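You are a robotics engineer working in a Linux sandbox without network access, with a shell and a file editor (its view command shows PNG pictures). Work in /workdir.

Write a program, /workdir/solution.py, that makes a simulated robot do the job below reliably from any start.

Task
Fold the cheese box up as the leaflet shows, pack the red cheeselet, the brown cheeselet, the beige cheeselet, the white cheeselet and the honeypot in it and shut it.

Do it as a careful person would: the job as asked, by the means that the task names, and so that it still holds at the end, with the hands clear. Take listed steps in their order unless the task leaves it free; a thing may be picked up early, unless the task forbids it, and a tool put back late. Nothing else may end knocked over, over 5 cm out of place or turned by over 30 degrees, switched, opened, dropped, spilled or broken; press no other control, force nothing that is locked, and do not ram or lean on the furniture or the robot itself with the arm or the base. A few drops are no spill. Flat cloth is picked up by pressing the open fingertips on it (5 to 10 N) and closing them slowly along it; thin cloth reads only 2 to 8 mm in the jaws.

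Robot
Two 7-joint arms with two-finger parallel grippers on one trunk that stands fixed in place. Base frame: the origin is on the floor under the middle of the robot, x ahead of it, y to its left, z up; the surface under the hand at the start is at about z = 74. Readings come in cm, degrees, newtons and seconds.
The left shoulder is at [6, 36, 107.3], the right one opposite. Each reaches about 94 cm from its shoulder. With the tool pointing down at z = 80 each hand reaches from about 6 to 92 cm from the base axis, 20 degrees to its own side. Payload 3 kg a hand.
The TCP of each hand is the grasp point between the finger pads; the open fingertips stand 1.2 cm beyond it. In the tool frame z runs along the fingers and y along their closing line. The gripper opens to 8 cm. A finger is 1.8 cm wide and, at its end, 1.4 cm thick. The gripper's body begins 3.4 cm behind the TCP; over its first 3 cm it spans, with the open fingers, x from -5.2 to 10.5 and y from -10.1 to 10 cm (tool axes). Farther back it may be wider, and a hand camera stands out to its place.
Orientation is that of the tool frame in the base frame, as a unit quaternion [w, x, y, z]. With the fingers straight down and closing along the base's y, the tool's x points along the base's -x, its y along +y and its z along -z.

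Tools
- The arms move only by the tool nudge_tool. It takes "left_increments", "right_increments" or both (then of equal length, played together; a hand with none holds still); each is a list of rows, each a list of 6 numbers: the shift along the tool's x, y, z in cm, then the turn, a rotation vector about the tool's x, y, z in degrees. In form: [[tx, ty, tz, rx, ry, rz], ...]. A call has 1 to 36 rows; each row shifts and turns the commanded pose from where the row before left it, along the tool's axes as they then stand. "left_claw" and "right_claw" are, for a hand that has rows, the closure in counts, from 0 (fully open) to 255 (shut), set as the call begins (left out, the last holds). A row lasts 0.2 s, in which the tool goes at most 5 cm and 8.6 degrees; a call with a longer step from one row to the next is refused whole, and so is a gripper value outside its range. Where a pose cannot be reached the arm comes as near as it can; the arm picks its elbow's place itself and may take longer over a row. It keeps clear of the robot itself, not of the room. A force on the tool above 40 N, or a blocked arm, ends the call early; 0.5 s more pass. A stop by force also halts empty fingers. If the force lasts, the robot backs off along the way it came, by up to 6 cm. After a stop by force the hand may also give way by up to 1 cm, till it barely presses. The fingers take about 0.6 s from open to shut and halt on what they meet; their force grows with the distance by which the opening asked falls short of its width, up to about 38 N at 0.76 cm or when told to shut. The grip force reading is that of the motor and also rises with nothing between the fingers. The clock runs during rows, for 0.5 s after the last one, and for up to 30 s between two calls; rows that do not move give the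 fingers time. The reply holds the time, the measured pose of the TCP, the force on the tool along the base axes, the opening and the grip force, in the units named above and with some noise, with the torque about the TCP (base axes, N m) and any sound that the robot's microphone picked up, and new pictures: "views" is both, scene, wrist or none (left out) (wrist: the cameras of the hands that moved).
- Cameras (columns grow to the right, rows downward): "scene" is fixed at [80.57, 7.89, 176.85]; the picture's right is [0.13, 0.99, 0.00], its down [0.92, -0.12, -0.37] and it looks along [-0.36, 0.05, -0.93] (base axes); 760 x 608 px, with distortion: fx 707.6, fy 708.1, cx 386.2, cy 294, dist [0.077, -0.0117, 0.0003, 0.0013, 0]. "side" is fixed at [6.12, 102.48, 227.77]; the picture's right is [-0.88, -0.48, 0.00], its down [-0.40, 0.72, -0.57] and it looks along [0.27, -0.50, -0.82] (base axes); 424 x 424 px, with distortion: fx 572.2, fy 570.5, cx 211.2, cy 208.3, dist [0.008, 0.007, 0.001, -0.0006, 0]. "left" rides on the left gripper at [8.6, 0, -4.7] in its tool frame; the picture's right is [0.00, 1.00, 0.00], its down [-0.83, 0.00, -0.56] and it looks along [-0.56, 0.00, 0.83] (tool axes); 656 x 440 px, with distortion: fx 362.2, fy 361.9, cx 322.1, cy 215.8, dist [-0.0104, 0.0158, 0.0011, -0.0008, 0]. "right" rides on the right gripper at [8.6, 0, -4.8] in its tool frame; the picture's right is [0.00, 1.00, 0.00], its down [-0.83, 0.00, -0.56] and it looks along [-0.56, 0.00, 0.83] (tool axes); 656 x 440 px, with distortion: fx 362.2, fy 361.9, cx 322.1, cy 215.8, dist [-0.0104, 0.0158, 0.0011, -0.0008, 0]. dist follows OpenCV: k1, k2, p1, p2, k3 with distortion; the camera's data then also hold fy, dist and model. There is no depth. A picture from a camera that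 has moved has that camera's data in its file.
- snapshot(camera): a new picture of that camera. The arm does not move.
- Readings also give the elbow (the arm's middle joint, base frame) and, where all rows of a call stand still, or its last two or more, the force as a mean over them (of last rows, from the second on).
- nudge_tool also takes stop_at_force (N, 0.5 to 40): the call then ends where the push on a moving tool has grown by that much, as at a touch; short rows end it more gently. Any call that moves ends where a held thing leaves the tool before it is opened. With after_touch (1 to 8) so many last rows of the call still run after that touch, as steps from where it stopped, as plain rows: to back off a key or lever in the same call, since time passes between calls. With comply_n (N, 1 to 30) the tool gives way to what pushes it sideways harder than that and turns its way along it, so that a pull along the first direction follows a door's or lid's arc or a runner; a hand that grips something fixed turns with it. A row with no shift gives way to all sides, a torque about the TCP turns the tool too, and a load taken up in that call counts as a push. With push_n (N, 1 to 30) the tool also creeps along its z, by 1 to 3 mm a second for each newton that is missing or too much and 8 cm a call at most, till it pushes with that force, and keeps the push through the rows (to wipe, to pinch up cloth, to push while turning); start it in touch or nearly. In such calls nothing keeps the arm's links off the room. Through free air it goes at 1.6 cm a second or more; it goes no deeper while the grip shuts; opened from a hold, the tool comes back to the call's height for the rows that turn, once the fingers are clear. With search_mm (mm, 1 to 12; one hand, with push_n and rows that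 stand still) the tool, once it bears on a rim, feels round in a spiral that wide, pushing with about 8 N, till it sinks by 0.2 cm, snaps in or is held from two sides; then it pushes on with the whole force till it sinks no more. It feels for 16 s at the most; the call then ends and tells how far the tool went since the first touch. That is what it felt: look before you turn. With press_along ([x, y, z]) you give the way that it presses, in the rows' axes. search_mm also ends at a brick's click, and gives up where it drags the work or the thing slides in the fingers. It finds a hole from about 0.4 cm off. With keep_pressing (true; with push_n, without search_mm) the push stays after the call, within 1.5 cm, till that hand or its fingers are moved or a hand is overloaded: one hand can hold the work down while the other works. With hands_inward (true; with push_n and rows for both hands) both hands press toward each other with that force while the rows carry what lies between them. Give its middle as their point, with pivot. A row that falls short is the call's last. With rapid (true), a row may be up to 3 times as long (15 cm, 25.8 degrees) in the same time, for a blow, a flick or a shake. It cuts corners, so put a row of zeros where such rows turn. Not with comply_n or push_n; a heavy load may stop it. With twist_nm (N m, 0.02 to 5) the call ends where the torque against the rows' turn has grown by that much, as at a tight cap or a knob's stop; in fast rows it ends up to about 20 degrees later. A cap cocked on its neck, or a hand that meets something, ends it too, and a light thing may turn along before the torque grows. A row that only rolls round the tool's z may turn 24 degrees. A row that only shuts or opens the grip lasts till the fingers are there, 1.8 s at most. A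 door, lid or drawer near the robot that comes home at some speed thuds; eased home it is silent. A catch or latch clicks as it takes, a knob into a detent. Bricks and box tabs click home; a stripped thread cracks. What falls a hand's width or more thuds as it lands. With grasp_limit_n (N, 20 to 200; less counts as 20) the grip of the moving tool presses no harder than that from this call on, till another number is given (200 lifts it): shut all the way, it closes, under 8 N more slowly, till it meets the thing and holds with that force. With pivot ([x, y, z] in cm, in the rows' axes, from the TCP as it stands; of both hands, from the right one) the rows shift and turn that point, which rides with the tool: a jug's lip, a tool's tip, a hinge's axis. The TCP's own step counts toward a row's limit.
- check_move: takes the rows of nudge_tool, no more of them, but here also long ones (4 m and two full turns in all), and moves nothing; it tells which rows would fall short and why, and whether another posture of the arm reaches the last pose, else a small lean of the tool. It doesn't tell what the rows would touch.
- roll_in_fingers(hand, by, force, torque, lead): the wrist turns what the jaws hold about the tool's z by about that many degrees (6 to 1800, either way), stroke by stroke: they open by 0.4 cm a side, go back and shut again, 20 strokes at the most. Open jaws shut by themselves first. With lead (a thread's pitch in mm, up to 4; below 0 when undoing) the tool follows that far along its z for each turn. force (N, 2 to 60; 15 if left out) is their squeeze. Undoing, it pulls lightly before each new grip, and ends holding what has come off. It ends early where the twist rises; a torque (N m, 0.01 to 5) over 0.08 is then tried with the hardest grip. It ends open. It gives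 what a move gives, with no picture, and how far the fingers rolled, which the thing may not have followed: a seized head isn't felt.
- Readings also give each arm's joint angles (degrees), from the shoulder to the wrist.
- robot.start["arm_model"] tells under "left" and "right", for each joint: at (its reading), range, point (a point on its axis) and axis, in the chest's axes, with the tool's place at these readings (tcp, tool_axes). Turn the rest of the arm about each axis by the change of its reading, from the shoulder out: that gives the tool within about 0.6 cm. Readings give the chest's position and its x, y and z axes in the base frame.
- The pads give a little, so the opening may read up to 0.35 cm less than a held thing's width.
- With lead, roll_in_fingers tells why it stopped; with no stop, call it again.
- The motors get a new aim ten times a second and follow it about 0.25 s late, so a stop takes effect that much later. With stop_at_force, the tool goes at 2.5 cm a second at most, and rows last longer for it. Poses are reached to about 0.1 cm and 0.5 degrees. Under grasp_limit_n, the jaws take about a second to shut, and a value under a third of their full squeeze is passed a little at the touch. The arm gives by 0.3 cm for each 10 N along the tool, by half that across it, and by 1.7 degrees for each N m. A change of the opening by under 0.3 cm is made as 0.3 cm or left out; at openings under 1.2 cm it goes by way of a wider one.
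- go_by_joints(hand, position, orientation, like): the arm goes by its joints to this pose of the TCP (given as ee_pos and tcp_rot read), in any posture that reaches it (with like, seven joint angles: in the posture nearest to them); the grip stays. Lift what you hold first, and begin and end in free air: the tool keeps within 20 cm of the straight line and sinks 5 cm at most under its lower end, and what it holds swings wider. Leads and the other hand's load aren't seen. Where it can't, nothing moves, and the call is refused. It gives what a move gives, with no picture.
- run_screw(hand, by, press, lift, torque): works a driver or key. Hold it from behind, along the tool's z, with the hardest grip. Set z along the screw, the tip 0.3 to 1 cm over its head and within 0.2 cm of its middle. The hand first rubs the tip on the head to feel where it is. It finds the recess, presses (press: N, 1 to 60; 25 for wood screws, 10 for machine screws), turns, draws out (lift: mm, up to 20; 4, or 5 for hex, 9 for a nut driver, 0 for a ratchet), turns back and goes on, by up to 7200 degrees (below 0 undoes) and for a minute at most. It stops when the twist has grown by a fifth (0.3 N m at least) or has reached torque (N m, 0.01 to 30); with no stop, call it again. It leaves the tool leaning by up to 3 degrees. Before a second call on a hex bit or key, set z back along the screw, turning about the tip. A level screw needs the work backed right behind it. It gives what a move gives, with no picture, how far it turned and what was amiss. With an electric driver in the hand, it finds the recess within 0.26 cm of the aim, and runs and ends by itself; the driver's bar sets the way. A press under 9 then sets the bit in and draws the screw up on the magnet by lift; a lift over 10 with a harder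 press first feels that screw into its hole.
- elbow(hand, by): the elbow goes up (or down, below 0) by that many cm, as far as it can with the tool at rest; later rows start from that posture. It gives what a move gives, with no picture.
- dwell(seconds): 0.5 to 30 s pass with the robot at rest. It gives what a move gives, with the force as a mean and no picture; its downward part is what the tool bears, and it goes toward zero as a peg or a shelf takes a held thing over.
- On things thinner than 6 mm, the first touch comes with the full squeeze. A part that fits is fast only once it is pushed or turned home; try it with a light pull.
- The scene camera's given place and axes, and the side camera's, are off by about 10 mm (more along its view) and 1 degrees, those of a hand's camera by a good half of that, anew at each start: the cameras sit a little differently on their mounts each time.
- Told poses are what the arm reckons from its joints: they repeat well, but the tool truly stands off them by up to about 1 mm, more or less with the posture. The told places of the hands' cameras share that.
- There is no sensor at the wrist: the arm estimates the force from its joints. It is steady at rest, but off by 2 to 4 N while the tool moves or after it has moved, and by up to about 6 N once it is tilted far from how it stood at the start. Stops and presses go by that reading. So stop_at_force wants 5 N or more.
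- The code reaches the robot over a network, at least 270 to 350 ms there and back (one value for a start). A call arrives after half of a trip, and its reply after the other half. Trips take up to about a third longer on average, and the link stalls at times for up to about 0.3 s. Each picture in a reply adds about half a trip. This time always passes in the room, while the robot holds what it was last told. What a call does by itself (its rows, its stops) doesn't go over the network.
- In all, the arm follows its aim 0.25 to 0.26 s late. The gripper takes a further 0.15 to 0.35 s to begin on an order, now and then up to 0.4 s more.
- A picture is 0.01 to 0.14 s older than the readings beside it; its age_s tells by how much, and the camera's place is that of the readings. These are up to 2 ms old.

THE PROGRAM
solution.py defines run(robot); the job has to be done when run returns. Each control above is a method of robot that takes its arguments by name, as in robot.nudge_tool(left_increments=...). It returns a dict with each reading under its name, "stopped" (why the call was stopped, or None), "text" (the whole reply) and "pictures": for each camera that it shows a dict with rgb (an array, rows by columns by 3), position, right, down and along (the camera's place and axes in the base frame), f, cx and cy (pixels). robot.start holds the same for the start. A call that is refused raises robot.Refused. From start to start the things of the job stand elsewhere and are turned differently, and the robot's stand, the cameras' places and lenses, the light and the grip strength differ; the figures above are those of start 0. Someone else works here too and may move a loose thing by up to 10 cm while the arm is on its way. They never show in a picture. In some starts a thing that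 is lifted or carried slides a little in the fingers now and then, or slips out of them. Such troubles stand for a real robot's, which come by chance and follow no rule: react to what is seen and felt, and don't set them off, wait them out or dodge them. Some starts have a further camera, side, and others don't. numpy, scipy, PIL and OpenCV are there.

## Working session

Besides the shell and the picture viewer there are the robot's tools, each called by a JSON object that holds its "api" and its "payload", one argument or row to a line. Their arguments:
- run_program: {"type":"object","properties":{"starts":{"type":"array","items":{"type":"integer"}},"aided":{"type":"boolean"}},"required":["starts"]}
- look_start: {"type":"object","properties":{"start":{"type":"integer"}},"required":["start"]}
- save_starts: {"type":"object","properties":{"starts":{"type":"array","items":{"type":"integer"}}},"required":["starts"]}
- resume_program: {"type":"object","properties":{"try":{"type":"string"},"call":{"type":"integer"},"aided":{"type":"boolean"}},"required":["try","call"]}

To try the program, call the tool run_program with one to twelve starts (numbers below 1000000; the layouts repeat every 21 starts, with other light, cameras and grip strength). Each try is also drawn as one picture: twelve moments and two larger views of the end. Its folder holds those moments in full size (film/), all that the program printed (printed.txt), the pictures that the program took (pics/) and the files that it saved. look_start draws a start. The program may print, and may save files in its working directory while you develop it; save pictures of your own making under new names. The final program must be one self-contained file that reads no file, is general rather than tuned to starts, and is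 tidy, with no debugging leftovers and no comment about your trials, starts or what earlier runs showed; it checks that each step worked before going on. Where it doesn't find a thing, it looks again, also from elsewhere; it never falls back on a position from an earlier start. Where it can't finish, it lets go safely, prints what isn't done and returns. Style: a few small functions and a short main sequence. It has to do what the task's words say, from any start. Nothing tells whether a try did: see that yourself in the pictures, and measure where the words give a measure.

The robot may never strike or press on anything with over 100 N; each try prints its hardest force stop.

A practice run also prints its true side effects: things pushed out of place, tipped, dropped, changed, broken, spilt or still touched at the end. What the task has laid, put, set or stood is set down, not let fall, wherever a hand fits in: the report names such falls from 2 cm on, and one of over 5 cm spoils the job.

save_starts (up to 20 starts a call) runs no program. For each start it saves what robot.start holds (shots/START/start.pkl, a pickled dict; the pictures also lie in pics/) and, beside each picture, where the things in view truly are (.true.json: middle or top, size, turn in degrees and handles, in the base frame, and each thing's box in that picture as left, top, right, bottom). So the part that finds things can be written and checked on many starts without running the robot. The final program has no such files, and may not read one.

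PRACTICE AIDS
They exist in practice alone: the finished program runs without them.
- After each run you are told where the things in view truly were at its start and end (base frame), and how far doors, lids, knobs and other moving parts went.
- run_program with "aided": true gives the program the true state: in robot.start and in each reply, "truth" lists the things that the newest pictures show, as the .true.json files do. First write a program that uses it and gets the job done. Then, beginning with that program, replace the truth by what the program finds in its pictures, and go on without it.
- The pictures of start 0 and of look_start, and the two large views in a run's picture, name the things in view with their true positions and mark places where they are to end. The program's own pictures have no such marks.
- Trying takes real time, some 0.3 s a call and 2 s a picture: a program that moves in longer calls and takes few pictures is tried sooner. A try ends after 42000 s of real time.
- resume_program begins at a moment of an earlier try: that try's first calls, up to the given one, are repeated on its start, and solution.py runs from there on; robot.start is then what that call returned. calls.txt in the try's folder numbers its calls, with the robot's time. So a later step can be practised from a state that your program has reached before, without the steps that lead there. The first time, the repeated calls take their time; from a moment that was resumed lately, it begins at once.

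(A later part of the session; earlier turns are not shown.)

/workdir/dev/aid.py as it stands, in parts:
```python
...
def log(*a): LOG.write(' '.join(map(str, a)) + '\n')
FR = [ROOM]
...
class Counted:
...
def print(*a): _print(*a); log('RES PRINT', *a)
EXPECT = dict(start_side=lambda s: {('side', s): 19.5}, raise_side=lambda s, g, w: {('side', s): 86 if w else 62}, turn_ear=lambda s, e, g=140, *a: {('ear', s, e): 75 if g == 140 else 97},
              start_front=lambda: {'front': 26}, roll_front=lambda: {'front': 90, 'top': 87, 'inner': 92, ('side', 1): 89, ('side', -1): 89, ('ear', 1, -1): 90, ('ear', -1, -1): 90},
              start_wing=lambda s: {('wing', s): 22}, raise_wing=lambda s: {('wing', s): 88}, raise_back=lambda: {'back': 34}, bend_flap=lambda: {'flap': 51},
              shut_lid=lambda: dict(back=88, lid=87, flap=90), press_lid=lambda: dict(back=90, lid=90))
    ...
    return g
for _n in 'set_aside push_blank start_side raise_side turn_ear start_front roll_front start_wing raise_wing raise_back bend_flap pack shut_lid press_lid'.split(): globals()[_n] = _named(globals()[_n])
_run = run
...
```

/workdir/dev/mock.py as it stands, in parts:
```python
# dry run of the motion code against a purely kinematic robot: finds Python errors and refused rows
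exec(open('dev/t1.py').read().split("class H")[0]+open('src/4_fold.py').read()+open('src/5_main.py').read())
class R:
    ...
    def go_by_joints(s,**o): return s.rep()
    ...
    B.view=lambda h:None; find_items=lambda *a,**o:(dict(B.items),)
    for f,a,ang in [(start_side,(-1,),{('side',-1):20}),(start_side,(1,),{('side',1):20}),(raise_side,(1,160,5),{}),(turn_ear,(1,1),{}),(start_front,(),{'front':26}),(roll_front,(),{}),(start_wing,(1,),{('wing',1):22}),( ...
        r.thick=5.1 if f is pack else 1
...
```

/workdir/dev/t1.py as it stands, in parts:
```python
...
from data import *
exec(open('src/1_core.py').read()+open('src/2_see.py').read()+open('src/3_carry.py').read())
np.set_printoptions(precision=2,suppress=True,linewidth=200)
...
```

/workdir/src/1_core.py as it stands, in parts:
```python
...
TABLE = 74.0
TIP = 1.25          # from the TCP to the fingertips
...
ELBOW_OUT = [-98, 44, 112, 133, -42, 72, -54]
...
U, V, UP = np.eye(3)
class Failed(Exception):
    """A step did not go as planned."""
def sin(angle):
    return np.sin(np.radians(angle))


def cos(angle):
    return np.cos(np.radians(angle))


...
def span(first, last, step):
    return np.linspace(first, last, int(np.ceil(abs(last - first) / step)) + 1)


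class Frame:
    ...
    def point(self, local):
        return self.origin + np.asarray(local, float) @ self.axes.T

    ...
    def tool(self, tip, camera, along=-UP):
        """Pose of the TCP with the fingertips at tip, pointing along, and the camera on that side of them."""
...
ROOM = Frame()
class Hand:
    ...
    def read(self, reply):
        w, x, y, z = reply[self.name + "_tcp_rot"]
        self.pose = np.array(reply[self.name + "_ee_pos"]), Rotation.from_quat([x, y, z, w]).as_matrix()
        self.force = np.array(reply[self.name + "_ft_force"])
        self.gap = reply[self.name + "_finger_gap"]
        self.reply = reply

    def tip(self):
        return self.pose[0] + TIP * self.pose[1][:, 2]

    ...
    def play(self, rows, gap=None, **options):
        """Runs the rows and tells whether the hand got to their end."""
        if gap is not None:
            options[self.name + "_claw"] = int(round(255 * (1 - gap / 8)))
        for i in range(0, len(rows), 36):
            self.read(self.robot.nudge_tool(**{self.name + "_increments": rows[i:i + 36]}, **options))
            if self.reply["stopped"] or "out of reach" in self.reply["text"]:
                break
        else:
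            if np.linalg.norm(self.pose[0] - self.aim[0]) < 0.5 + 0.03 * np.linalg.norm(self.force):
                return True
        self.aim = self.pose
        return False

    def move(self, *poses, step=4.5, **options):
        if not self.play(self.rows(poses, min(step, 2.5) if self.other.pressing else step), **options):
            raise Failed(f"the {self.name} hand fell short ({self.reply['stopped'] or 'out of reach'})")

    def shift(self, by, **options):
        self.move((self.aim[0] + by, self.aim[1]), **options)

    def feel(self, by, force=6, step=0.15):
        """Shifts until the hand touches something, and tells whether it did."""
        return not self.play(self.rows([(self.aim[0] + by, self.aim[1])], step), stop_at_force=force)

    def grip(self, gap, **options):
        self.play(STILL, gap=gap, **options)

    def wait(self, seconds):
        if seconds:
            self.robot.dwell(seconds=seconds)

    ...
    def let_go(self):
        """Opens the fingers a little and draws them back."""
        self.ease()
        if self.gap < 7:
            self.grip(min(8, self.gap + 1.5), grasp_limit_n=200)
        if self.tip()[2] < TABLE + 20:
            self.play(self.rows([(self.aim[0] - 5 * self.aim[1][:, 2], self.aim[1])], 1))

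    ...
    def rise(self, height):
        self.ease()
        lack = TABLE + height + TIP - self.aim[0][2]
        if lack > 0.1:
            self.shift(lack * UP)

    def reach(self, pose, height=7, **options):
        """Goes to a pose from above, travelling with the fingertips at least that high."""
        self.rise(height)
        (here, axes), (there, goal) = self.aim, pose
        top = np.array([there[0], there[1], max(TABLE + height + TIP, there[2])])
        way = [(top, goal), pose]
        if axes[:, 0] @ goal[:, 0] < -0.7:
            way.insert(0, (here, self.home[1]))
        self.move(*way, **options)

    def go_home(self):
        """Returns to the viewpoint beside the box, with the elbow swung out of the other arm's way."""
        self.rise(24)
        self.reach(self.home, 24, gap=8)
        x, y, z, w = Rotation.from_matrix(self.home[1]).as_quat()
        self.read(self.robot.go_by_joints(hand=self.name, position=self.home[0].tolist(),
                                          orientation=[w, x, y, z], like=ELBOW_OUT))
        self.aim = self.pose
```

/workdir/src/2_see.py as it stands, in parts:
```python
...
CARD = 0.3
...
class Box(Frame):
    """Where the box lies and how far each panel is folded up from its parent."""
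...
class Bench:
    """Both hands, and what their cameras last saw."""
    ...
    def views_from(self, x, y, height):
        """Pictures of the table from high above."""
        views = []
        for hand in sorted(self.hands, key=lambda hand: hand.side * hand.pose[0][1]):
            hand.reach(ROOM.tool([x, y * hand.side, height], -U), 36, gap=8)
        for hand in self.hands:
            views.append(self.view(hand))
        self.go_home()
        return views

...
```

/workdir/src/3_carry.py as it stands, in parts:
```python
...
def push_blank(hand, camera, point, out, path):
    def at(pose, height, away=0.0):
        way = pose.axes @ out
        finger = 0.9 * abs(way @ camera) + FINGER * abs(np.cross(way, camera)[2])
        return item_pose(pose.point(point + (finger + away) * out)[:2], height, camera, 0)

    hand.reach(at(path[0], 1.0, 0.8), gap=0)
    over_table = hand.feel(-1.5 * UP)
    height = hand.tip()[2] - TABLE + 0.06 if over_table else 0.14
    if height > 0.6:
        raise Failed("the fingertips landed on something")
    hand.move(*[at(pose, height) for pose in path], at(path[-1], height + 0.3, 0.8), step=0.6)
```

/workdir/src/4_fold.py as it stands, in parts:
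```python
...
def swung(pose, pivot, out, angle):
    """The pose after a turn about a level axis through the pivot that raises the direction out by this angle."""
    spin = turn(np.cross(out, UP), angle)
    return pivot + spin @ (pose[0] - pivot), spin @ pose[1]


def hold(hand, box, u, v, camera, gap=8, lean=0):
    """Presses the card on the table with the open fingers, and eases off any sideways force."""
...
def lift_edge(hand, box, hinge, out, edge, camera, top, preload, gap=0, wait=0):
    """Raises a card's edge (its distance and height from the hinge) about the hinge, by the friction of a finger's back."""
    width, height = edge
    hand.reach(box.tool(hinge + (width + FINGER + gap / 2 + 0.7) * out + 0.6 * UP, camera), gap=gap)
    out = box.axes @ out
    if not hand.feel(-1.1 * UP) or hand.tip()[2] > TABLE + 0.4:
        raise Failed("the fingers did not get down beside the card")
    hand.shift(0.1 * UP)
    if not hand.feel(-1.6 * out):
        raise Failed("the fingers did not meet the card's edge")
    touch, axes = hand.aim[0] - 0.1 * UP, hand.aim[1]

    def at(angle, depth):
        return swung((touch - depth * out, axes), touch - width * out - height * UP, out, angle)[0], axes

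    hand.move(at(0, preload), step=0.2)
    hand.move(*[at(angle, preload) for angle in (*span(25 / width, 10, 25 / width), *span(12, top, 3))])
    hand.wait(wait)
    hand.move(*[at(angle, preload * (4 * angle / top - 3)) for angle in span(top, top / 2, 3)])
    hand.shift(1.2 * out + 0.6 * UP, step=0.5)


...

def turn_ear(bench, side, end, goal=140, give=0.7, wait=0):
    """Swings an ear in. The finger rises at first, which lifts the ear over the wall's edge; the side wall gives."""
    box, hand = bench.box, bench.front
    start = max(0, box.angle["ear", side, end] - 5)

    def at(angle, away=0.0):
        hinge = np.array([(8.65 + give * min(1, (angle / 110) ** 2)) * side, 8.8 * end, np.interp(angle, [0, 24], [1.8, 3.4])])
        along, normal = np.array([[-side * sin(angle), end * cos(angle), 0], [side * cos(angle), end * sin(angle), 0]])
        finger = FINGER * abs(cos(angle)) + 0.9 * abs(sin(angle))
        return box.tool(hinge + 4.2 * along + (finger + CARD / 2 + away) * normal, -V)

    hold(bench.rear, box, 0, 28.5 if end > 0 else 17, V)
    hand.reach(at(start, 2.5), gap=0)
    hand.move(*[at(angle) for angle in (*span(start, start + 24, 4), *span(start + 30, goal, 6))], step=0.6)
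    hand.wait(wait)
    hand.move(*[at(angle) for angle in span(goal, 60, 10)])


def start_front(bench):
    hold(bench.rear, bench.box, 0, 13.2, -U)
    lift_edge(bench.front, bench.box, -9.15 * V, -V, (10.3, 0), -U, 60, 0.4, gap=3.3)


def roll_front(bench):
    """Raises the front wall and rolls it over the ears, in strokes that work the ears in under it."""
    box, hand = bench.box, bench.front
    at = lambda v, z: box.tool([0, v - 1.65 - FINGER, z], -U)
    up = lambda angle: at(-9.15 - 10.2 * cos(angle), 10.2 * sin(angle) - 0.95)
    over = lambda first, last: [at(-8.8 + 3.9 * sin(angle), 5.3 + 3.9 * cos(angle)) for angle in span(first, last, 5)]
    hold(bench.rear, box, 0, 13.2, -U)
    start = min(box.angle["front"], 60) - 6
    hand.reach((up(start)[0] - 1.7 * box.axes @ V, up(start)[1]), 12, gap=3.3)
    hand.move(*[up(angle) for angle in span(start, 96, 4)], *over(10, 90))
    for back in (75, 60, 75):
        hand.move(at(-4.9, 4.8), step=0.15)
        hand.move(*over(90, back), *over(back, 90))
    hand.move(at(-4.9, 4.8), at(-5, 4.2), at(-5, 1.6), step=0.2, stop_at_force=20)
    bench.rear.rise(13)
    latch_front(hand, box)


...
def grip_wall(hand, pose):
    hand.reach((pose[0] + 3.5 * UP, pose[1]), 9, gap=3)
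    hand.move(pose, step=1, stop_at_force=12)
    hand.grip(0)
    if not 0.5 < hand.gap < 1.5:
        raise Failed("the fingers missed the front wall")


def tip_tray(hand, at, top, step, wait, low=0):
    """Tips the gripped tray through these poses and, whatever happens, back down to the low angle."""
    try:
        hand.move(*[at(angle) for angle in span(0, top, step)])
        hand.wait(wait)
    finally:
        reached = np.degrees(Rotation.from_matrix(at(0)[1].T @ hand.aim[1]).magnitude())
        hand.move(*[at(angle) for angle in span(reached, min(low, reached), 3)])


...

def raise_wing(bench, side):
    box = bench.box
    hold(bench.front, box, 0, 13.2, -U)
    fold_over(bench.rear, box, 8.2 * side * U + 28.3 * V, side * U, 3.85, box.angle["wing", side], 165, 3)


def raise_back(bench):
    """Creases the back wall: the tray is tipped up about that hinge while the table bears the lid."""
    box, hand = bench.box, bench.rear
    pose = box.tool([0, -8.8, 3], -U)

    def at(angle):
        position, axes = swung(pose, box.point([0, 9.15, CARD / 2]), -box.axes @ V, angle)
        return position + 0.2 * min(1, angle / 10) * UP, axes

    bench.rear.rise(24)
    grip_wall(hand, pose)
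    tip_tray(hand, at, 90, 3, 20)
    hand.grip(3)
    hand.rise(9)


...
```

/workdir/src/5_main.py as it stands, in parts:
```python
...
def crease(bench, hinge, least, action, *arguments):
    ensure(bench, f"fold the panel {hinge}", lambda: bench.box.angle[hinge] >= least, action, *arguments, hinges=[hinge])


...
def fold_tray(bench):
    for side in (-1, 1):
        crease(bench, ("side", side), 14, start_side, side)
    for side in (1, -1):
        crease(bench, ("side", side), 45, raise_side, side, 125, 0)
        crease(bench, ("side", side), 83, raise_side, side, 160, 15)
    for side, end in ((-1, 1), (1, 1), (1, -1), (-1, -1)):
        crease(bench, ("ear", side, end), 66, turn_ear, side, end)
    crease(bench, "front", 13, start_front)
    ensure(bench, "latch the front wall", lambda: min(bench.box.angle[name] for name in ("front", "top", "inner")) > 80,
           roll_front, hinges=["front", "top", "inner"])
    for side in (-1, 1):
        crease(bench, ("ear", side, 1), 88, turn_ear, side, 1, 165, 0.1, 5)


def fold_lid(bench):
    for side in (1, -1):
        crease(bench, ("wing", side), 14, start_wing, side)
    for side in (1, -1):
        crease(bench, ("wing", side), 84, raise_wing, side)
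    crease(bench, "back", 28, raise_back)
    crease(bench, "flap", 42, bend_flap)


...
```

```bash
cd /workdir && python3 - <<'E'
p='src/1_core.py'; s=open(p).read()
s=s.replace("< 0.5 + 0.03 * np.linalg.norm(self.force)","< 0.6 + 0.06 * np.linalg.norm(self.force)")
s=s[:s.index("    def reach(self")]+'''    def reach(self, pose, height=7, **options):
        """Goes to a pose from above, travelling with the fingertips at least that high."""
        self.rise(height)
        (here, axes), (there, goal) = self.aim, pose
        way = [(np.array([there[0], there[1], max(TABLE + height + TIP, there[2])]), goal)]
        if axes[:, 0] @ goal[:, 0] < -0.7:
            way.insert(0, (here, self.home[1]))
        self.move(*way, **options)
        self.aim = self.pose
        self.move(pose)

    def repose(self, pose, joints):
        """Goes to a pose in free air in the posture that is nearest to these joint angles."""
        x, y, z, w = Rotation.from_matrix(pose[1]).as_quat()
        self.read(self.robot.go_by_joints(hand=self.name, position=pose[0].tolist(), orientation=[w, x, y, z], like=joints))
        self.aim = self.pose

    def go_home(self):
        """Returns to the viewpoint beside the box, with the elbow swung out of the other arm's way."""
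        if np.linalg.norm(self.pose[0] - self.home[0]) < 1:
            return
        self.rise(7)
        if abs(self.pose[0][1] - self.other.pose[0][1]) < 22:
            self.shift(8 * self.side * V)
        self.rise(24)
        self.move(self.home, gap=8)
        self.repose(self.home, ELBOW_OUT)
'''
s=s.replace('''    def grip(self''','''    def touch_table(self):
        """Lowers the fingertips gently, and tells whether they met the table."""
        if self.feel((TABLE + 0.3 - self.tip()[2]) * UP):
            raise Failed("the fingers did not get down beside the card")
        return self.feel(-0.8 * UP, step=0.05)

    def grip(self''')
open(p,'w').write(s)

p='src/2_see.py'; s=open(p).read()
s=s.replace('''        for hand in self.hands:
            hand.go_home()''','''        for hand in sorted(self.hands, key=lambda hand: hand.pressing):
            hand.go_home()''')
s=s.replace('''        for hand in self.hands:
            hand.let_go()''','''        for hand in sorted(self.hands, key=lambda hand: hand.pressing):
            hand.let_go()''')
open(p,'w').write(s)

p='src/3_carry.py'; s=open(p).read()
s=s.replace('''    over_table = hand.feel(-1.5 * UP)
    height = hand.tip()[2] - TABLE + 0.06 if over_table else 0.14
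    if height > 0.6:
        raise Failed("the fingertips landed on something")
''','''    over_table = hand.touch_table()
    height = hand.tip()[2] - TABLE + 0.06 if over_table else 0.14
''')
open(p,'w').write(s)

p='src/4_fold.py'; s=open(p).read()
s=s.replace('''    if not hand.feel(-1.1 * UP) or hand.tip()[2] > TABLE + 0.4:
        raise Failed("the fingers did not get down beside the card")
''','''    if not hand.touch_table():
        raise Failed("there is no table beside the card")
''')
s=s.replace('''def turn_ear(''','''def pinch_ear(bench, side):
    """Turns a back ear in, lifting it so that it does not catch on the edge of the back wall."""
    box, hand = bench.box, bench.front

    def at(angle, height):
        along = cos(angle) * V - side * sin(angle) * U
        return box.tool(8.75 * side * U + 8.8 * V + 3.6 * along + height * UP, -along)

    start = box.angle["ear", side, 1]
    hold(bench.rear, box, 0, 29.5, V)
    hand.reach(at(start, 2.2), gap=4)
    hand.grip(0)
    hand.move(at(start, 3.2), at(max(start, 15), 3.2), step=0.3)
    hand.move(*[at(angle, np.interp(angle, [20, 60], [3.2, 2.3])) for angle in (*span(max(start, 20), 100, 5), *span(100, 50, 8))])
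    hand.grip(3)


def turn_ear(''')
s=s.replace('''    """Swings an ear in. The finger rises at first, which lifts the ear over the wall's edge; the side wall gives."""''','''    """Pushes an ear round, well past square. Till the front is latched, the side wall gives under this push."""''')
s=s.replace("hold(bench.rear, box, 0, 28.5 if end > 0 else 17, V)","hold(bench.rear, box, 0, 29 if end > 0 else 17, V)")
s=s.replace("hold(bench.rear, bench.box, 0, 13.2, -U)","hold(bench.rear, bench.box, 0, 15.5, -U)").replace("hold(bench.rear, box, 0, 13.2, -U)","hold(bench.rear, box, 0, 15.5, -U)")
old=s[s.index("def tip_tray("):s.index("def raise_wing(")]
s=s.replace(old,'''def tip_tray(bench, hand, at, top, step, wait):
    """Tips the gripped tray through these poses and, whatever happens, back down; the other hand lets go on the way."""
    try:
        hand.move(*[at(angle) for angle in span(0, top, step)])
        hand.wait(wait)
    finally:
        reached = np.degrees(Rotation.from_matrix(at(0)[1].T @ hand.aim[1]).magnitude())
        hand.move(*[at(angle) for angle in span(reached, min(reached, 24), 3)])
        hand.other.rise(7)
        hand.move(*[at(angle) for angle in span(min(reached, 24), 0, 3)])
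        hand.grip(3)


def start_wing(bench, side):
    """Starts a wing's crease: one hand holds the wing down while the other tips the box about that hinge."""
    box, hand = bench.box, bench.front
    pose = box.tool([-4.5 * side, -8.8, 3], -U, side * sin(15) * U - cos(15) * UP)
    pivot, out = box.point([8.2 * side, 0, CARD / 2]), -side * box.axes @ U
    grip_wall(hand, pose)
    hold(bench.rear, box, 10.9 * side, 23.8, side * U, gap=7, lean=8)
    tip_tray(hand, lambda angle: swung((pose[0] + 0.6 * sin(angle) / cos(angle) * UP, pose[1]), pivot, out, angle), 56, 1.7, 15)


'''.replace("def tip_tray(bench, ","def tip_tray("))
s=s.replace('''def raise_wing(bench, side):''','''def raise_wing(bench, side, goal, wait):''').replace('''box.angle["wing", side], 165, 3)''','''box.angle["wing", side], goal, wait)''')
s=s.replace('''    tip_tray(hand, at, 90, 3, 20)
    hand.grip(3)
    hand.rise(9)
''','''    tip_tray(hand, at, 90, 3, 20)
''').replace("    bench.rear.rise(24)\n","")
open(p,'w').write(s)

p='src/5_main.py'; s=open(p).read()
s=s.replace('''    for side, end in ((-1, 1), (1, 1), (1, -1), (-1, -1)):
        crease(bench, ("ear", side, end), 66, turn_ear, side, end)
''','''    for side in (1, -1):
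        crease(bench, ("ear", side, 1), 25, pinch_ear, side)
        crease(bench, ("ear", side, -1), 62, turn_ear, side, -1)
''')
s=s.replace('''        crease(bench, ("wing", side), 84, raise_wing, side)
''','''        crease(bench, ("wing", side), 45, raise_wing, side, 125, 0)
        crease(bench, ("wing", side), 85, raise_wing, side, 165, 5)
''')
open(p,'w').write(s)
p='dev/aid.py'; s=open(p).read()
s=s.replace("raise_wing=lambda s: {('wing', s): 88}","raise_wing=lambda s, g, w: {('wing', s): 88 if w else 62}, pinch_ear=lambda s: {('ear', s, 1): 47}").replace("set_aside push_blank","pinch_ear set_aside push_blank")
s=s.replace("{('side', s): 86 if w else 62}","{('side', s): 86 if w else 62, ('ear', s, 1): -13 if w else 0}")
open(p,'w').write(s)
E
sed -i 's/(raise_wing,(1,),{})/(raise_wing,(1,165,3),{}),(pinch_ear,(1,),{})/; s/return s.rep(.touch. if/return s.rep("touch" if sys._getframe(3).f_lineno!=-1 and not (sys._getframe(3).f_code.co_name=="touch_table" and len(rows)<12) and/' dev/mock.py; python3 dev/mock.py
cat > dev/x.py <<'E'
def run(robot):
    robot = Counted(robot); bench = Bench(robot); bench.go_home()
    NAT = [-10.9, -3.9, 0.1, 137.7, 0.0, 46.3, -10.9]
    for hand in bench.hands[:1]:
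        for x0, nat, lean in ((47, 0, 15), (47, 1, 0), (47, 1, 15), (57, 0, 15), (57, 1, 0), (57, 1, 15)):
            box = FR[0] = Box(x0, -4, 0)
            pose = box.tool([0, -8.8, 3], -U, -sin(lean) * U - cos(lean) * UP)
            out = []
            try:
                if nat: hand.repose(ROOM.tool([52, 33, 30], -U), NAT)
                hand.reach(pose, 9, gap=0)
                for top in (0, 30, 60, 75, 90):
                    hand.move(*[swung(pose, box.point([0, 9.15, CARD / 2]), -V, a) for a in span(max(0, top - (30 if top < 70 else 15)), top, 3)])
                    q = np.array(hand.reply['left_joint angles']).round().astype(int)
                    out.append('%d:%s' % (top, q if top in (0, 90) else q[4:6]))
                out.append('E%s' % np.array(hand.reply['left_elbow']).round())
                hand.move(*[swung(pose, box.point([0, 9.15, CARD / 2]), -V, a) for a in span(90, 0, 6)])
            except Failed as e: out.append(str(e))
            log('RES', x0, nat, lean, *out)
            hand.go_home()
    log('RES', [(j['range']) for j in robot.start['arm_model']['left']['joints']] if 'joints' in robot.start['arm_model']['left'] else robot.start['arm_model']['left'].keys())
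E
dev/build truth dev/x.py
```

```text
Traceback (most recent call last):
  File "/workdir/dev/mock.py", line 31, in <module>
    f(B,*a); B.go_home(); B.box=B.box.changed(angle=ang)
    ~^^^^^^
  File "<string>", line 72, in start_side
  File "<string>", line 33, in lift_edge
  File "<string>", line 131, in touch_table
  File "<string>", line 127, in feel
  File "<string>", line 109, in play
  File "/workdir/dev/mock.py", line 22, in nudge_tool
    return s.rep("touch" if sys._getframe(3).f_lineno!=-1 and not (sys._getframe(3).f_code.co_name=="touch_table" and len(rows)<12) and sys._getframe(2).f_code.co_name=='feel' and s.thick<2 else None)
                                                                                                                      ~~~^^^^^^
TypeError: object of type 'NoneType' has no len()
```

{"api": "run_program", "payload": {
  "starts": [15],
  "aided": true
}}

```text
start 15: the program ran to its end; ended at 225 s after 86 calls; force stops 0; side effects: none; picture: runs/075_start15/film.png
truly, at the start (base frame, cm): cheese box middle [51.5, 5.8, 74.1], turned 3.0 degrees; red cheeselet middle [44.6, 47.6, 75.2], turned 106.0 degrees; cheese box inside top [51.5, 6.0, 74.3], turned 3.0 degrees; brown cheeselet middle [63.6, 48.2, 75.2], turned 24.0 degrees; beige cheeselet middle [75.3, 31.6, 75.2], turned 150.0 degrees; white cheeselet middle [60.9, -23.9, 75.2], turned -144.0 degrees; honeypot middle [79.2, -22.6, 75.5], turned 165.0 degrees; cheese box wall top middle [52.1, -8.6, 74.1], turned to -0.0 degrees (shut 90.0, open 0.0); cheese box front wall middle [52.0, -5.8, 74.1], turned to -0.0 degrees (shut 90.0, open 0.0); cheese box inner wall middle [52.2, -11.3, 74.1], turned to 0.0 degrees (shut 90.0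, open 0.0); cheese box left front ear middle [40.9, -6.4, 74.1], turned to -0.0 degrees (shut 90.0, open 0.0); cheese box left lid wing middle [40.4, 28.4, 74.1], turned to 0.0 degrees (shut 90.0, open 0.0); cheese box left side middle [40.4, 5.3, 74.1], turned to 0.0 degrees (shut 90.0, open 0.0); cheese box right front ear middle [63.1, -5.4, 74.1], turned to -0.0 degrees (shut 90.0, open 0.0); cheese box lid middle [50.5, 28.5, 74.1], turned to 0.0 degrees (shut 90.0, open 0.0); cheese box lid flap middle [50.0, 39.1, 74.1], turned to 0.0 degrees (shut 90.0, open 0.0)
truly, at the end (base frame, cm): cheese box middle [51.5, 5.8, 74.1], turned 3.0 degrees; red cheeselet middle [44.6, 47.6, 75.2], turned 106.0 degrees; cheese box inside top [51.5, 6.0, 74.3], turned 3.0 degrees; brown cheeselet middle [63.6, 48.2, 75.2], turned 24.0 degrees; beige cheeselet middle [75.3, 31.6, 75.2], turned 150.0 degrees; white cheeselet middle [60.9, -23.9, 75.2], turned -144.0 degrees; honeypot middle [79.2, -22.6, 75.5], turned 165.0 degrees; cheese box lid middle [50.5, 28.5, 74.1], turned to 0.0 degrees (shut 90.0, open 0.0); cheese box lid flap middle [50.0, 39.1, 74.1], turned to 0.0 degrees (shut 90.0, open 0.0); cheese box right lid wing middle [60.6, 29.3, 74.1], turned to 0.0 degrees (shut 90.0, open 0.0); cheese box left lid wing middle [40.4, 28.4, 74.1], turned to 0.0 degrees (shut 90.0, open 0.0); cheese box back wall middle [51.0, 17.4, 74.1], turned to -0.0 degrees (shut 90.0, open 0.0); cheese box right back ear middle [62.1, 17.9, 74.1], turned to 0.0 degrees (shut 90.0, open 0.0); cheese box left back ear middle [39.9, 16.9, 74.1], turned to 0.0 degrees (shut 90.0, open 0.0); cheese box inner wall middle [52.2, -11.3, 74.1], turned to 0.0 degrees (shut 90.0, open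 0.0); cheese box wall top middle [52.1, -8.6, 74.1], turned to -0.0 degrees (shut 90.0, open 0.0)
truly, parts that move: cheese box wall top turns from 90 (shut) to 0 (open) degrees: -0 at the start, -0 to -0 on the way, -0 at the end; cheese box front wall turns from 90 (shut) to 0 (open) degrees: -0 at the start, -0 to -0 on the way, -0 at the end; cheese box inner wall turns from 90 (shut) to 0 (open) degrees: 0 at the start, 0 to 0 on the way, 0 at the end; cheese box left front ear turns from 90 (shut) to 0 (open) degrees: -0 at the start, -0 to -0 on the way, -0 at the end; cheese box left lid wing turns from 90 (shut) to 0 (open) degrees: 0 at the start, 0 to 0 on the way, 0 at the end; cheese box left side turns from 90 (shut) to 0 (open) degrees: 0 at the start, 0 to 0 on the way, 0 at the end; cheese box right front ear turns from 90 (shut) to 0 (open) degrees: -0 at the start, -0 to -0 on the way, -0 at the end; cheese box lid turns from 90 (shut) to 0 (open) degrees: 0 at the start, 0 to 0 on the way, 0 at the end
```

```bash
cd /workdir; dev/r 075 220; dev/l 075 7 12
```

```text
== 075_start15
47 0 15 0:[13 55 40 95 -27 54 61] 30:[-20 30] 60:[-20 24] 75:[-18 29] 90:[-72 95 72 138 -6 38 -14] E[23. 63. 102.]
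47 1 0 0:[29 43 22 105 -25 36 66] 30:[-12 8] 60:[-21 -2] 75:[-27 5] 90:[-77 99 68 148 -9 17 -14] E[20. 64. 100.]
47 1 15 0:[26 48 24 96 -9 50 51] 30:[10 28] 60:[18 23] 75:[18 29] 90:[-68 82 72 137 16 40 -30] E[25. 62. 109.]
57 0 15 0:[15 66 39 71 -28 66 53] 30:[-21 42] 60:[-16 35] 75:[-9 39] 90:[-60 92 75 118 2 47 -17] E[29. 59. 104.]
57 1 0 0:[28 52 18 87 -21 44 55] 30:[-7 18] 60:[-5 10] 75:[-6 15] 90:[-66 96 75 130 2 25 -19] E[26. 61. 102.]
57 1 15 0:[27 59 21 71 -9 63 45] 30:[7 40] 60:[23 37] 75:[25 41] 90:[-55 76 69 117 26 51 -33] E[31. 57. 112.]
dict_keys(['at', 'range', 'point', 'axis', 'slides', 'tcp', 'tool_axes'])
#7 t22 L 1 [-0.05 -8.88 2.98] err [-0.05 -0.08 -0.02] r0.2 F [-0.3 1.4 0.2] g0.00/30 oF [1.1 -0.9 -0.7] 
#8 t25 L 11 [-0.06 -5.06 11.54] err [-0.05 -0.09 -0.06] r0.2 F [-0.3 -1.1 1.2] g0.00/30 oF [0.4 0.1 0.3] 
#9 t28 L 11 [0.05 2.59 17.01] err [0.06 -0.05 -0.11] r0.5 F [0.1 -0.5 1.2] g0.00/30 oF [0.3 0. -0.3] 
#10 t30 L 6 [0.04 7.22 18.05] err [0.05 -0.03 -0.18] r0.3 F [0.7 -1.2 3.5] g0.00/31 oF [0.9 -0.3 0.6] 
#11 t32 L 6 [0.15 11.99 17.93] err [0.16 -0.01 -0.18] r0.3 F [-1.5 -1.7 4.1] g0.00/30 oF [0. 0.1 0.1] 
#12 t36 L 16 [0.01 -8.86 3.08] err [0.01 -0.06 0.08] r0.4 F [-1.8 1.2 0.9] g0.00/30 oF [0.5 -0.5 -0.7] 
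```

```bash
cd /workdir; ls; wc -l src/*; cat src/1_core.py
```

```text
__pycache__
dev
pics
runs
shots
solution.py
src
start0
  195 src/1_core.py
  305 src/2_see.py
  190 src/3_carry.py
  276 src/4_fold.py
   87 src/5_main.py
 1053 total
"""Folds the cheese box, packs it and shuts it.

Lengths are in cm and angles in degrees. The box frame has its origin on the table under the middle of
the box's base; U runs across the box, away from the robot, and V runs toward the lid.
"""
from itertools import product

import cv2
import numpy as np
from scipy.optimize import least_squares
from scipy.spatial.transform import Rotation

TABLE = 74.0
TIP = 1.25          # from the TCP to the fingertips
FINGER = 1.38       # thickness of a fingertip
SHOULDER = np.array([6.0, 36.0])
ELBOW_OUT = [-98, 44, 112, 133, -42, 72, -54]
STILL = [[0.0] * 6]
U, V, UP = np.eye(3)


class Failed(Exception):
    """A step did not go as planned."""


def sin(angle):
    return np.sin(np.radians(angle))


def cos(angle):
    return np.cos(np.radians(angle))


def turn(axis, angle):
    return Rotation.from_rotvec(np.radians(angle) * np.asarray(axis, float)).as_matrix()


def span(first, last, step):
    return np.linspace(first, last, int(np.ceil(abs(last - first) / step)) + 1)


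class Frame:
    """Axes on the table: V is turned by yaw from the base's y, and U lies to its right (hand 1) or left (-1)."""

    def __init__(self, x=0.0, y=0.0, yaw=0.0, hand=1):
        self.x, self.y, self.yaw, self.hand = x, y, yaw, hand
        self.origin = np.array([x, y, TABLE])
        self.axes = turn(UP, yaw) * [hand, 1, 1]

    def point(self, local):
        return self.origin + np.asarray(local, float) @ self.axes.T

    def local(self, point):
        return (np.asarray(point, float) - self.origin) @ self.axes

    def tool(self, tip, camera, along=-UP):
        """Pose of the TCP with the fingertips at tip, pointing along, and the camera on that side of them."""
        z = self.axes @ along / np.linalg.norm(along)
        x = self.axes @ camera
        x = x - z * (x @ z)
        x /= np.linalg.norm(x)
        return self.point(tip) - TIP * z, np.column_stack([x, np.cross(z, x), z])


ROOM = Frame()


class Hand:
    """One arm, moved through absolute poses (position, rotation matrix)."""

    def __init__(self, robot, name):
        self.robot, self.name = robot, name
        self.side = 1 if name == "left" else -1
        self.shoulder = SHOULDER * [1, self.side]
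        self.home = ROOM.tool([52, 33 * self.side, 30], self.side * V)
        self.mount = np.zeros(6)
        self.other = None
        self.pressing = False
        self.read(robot.start)
        self.aim = self.pose

    def read(self, reply):
        w, x, y, z = reply[self.name + "_tcp_rot"]
        self.pose = np.array(reply[self.name + "_ee_pos"]), Rotation.from_quat([x, y, z, w]).as_matrix()
        self.force = np.array(reply[self.name + "_ft_force"])
        self.gap = reply[self.name + "_finger_gap"]
        self.reply = reply

    def tip(self):
        return self.pose[0] + TIP * self.pose[1][:, 2]

    def rows(self, poses, step):
        (here, axes), rows = self.aim, []
        for there, goal in poses:
            spin = Rotation.from_matrix(axes.T @ goal).as_rotvec()
            count = int(max(np.linalg.norm(there - here) / step, np.degrees(np.linalg.norm(spin)) / 8.4)) + 1
            for i in range(count):
                now = axes @ Rotation.from_rotvec(spin * i / count).as_matrix()
                rows.append((np.r_[(there - here) @ now, np.degrees(spin)] / count).tolist())
            here, axes = there, goal
        self.aim = here, axes
        return rows

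    def play(self, rows, gap=None, **options):
        """Runs the rows and tells whether the hand got to their end."""
        if gap is not None:
            options[self.name + "_claw"] = int(round(255 * (1 - gap / 8)))
        for i in range(0, len(rows), 36):
            self.read(self.robot.nudge_tool(**{self.name + "_increments": rows[i:i + 36]}, **options))
            if self.reply["stopped"] or "out of reach" in self.reply["text"]:
                break
        else:
            if np.linalg.norm(self.pose[0] - self.aim[0]) < 0.6 + 0.06 * np.linalg.norm(self.force):
                return True
        self.aim = self.pose
        return False

    def move(self, *poses, step=4.5, **options):
        if not self.play(self.rows(poses, min(step, 2.5) if self.other.pressing else step), **options):
            raise Failed(f"the {self.name} hand fell short ({self.reply['stopped'] or 'out of reach'})")

    def shift(self, by, **options):
        self.move((self.aim[0] + by, self.aim[1]), **options)

    def feel(self, by, force=6, step=0.15):
        """Shifts until the hand touches something, and tells whether it did."""
        return not self.play(self.rows([(self.aim[0] + by, self.aim[1])], step), stop_at_force=force)

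    def touch_table(self):
        """Lowers the fingertips gently, and tells whether they met the table."""
        if self.feel((TABLE + 0.3 - self.tip()[2]) * UP):
            raise Failed("the fingers did not get down beside the card")
        return self.feel(-0.8 * UP, step=0.05)

    def grip(self, gap, **options):
        self.play(STILL, gap=gap, **options)

    def wait(self, seconds):
        if seconds:
            self.robot.dwell(seconds=seconds)

    def press(self, force, by=(0, 0, 0), **options):
        """Presses on while shifting a little, and keeps pressing afterwards."""
        self.pressing = True
        rows = self.rows([(self.aim[0] + by, self.aim[1])], 1) + STILL * 3
        self.play(rows, push_n=force, keep_pressing=True, **options)

    def let_go(self):
        """Opens the fingers a little and draws them back."""
        self.ease()
        if self.gap < 7:
            self.grip(min(8, self.gap + 1.5), grasp_limit_n=200)
        if self.tip()[2] < TABLE + 20:
            self.play(self.rows([(self.aim[0] - 5 * self.aim[1][:, 2], self.aim[1])], 1))

    def ease(self, by=1.5 * UP, step=0.8):
        """Ends a press."""
        if self.pressing:
            self.aim, self.pressing = self.pose, False
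            self.play(self.rows([(self.aim[0] + by, self.aim[1])], step))
            self.aim = self.pose

    def rise(self, height):
        self.ease()
        lack = TABLE + height + TIP - self.aim[0][2]
        if lack > 0.1:
            self.shift(lack * UP)

    def reach(self, pose, height=7, **options):
        """Goes to a pose from above, travelling with the fingertips at least that high."""
        self.rise(height)
        (here, axes), (there, goal) = self.aim, pose
        way = [(np.array([there[0], there[1], max(TABLE + height + TIP, there[2])]), goal)]
        if axes[:, 0] @ goal[:, 0] < -0.7:
            way.insert(0, (here, self.home[1]))
        self.move(*way, **options)
        self.aim = self.pose
        self.move(pose)

    def repose(self, pose, joints):
        """Goes to a pose in free air in the posture that is nearest to these joint angles."""
        x, y, z, w = Rotation.from_matrix(pose[1]).as_quat()
        self.read(self.robot.go_by_joints(hand=self.name, position=pose[0].tolist(), orientation=[w, x, y, z], like=joints))
        self.aim = self.pose

    def go_home(self):
        """Returns to the viewpoint beside the box, with the elbow swung out of the other arm's way."""
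        if np.linalg.norm(self.pose[0] - self.home[0]) < 1:
            return
        self.rise(7)
        if abs(self.pose[0][1] - self.other.pose[0][1]) < 22:
            self.shift(8 * self.side * V)
        self.rise(24)
        self.move(self.home, gap=8)
        self.repose(self.home, ELBOW_OUT)
```

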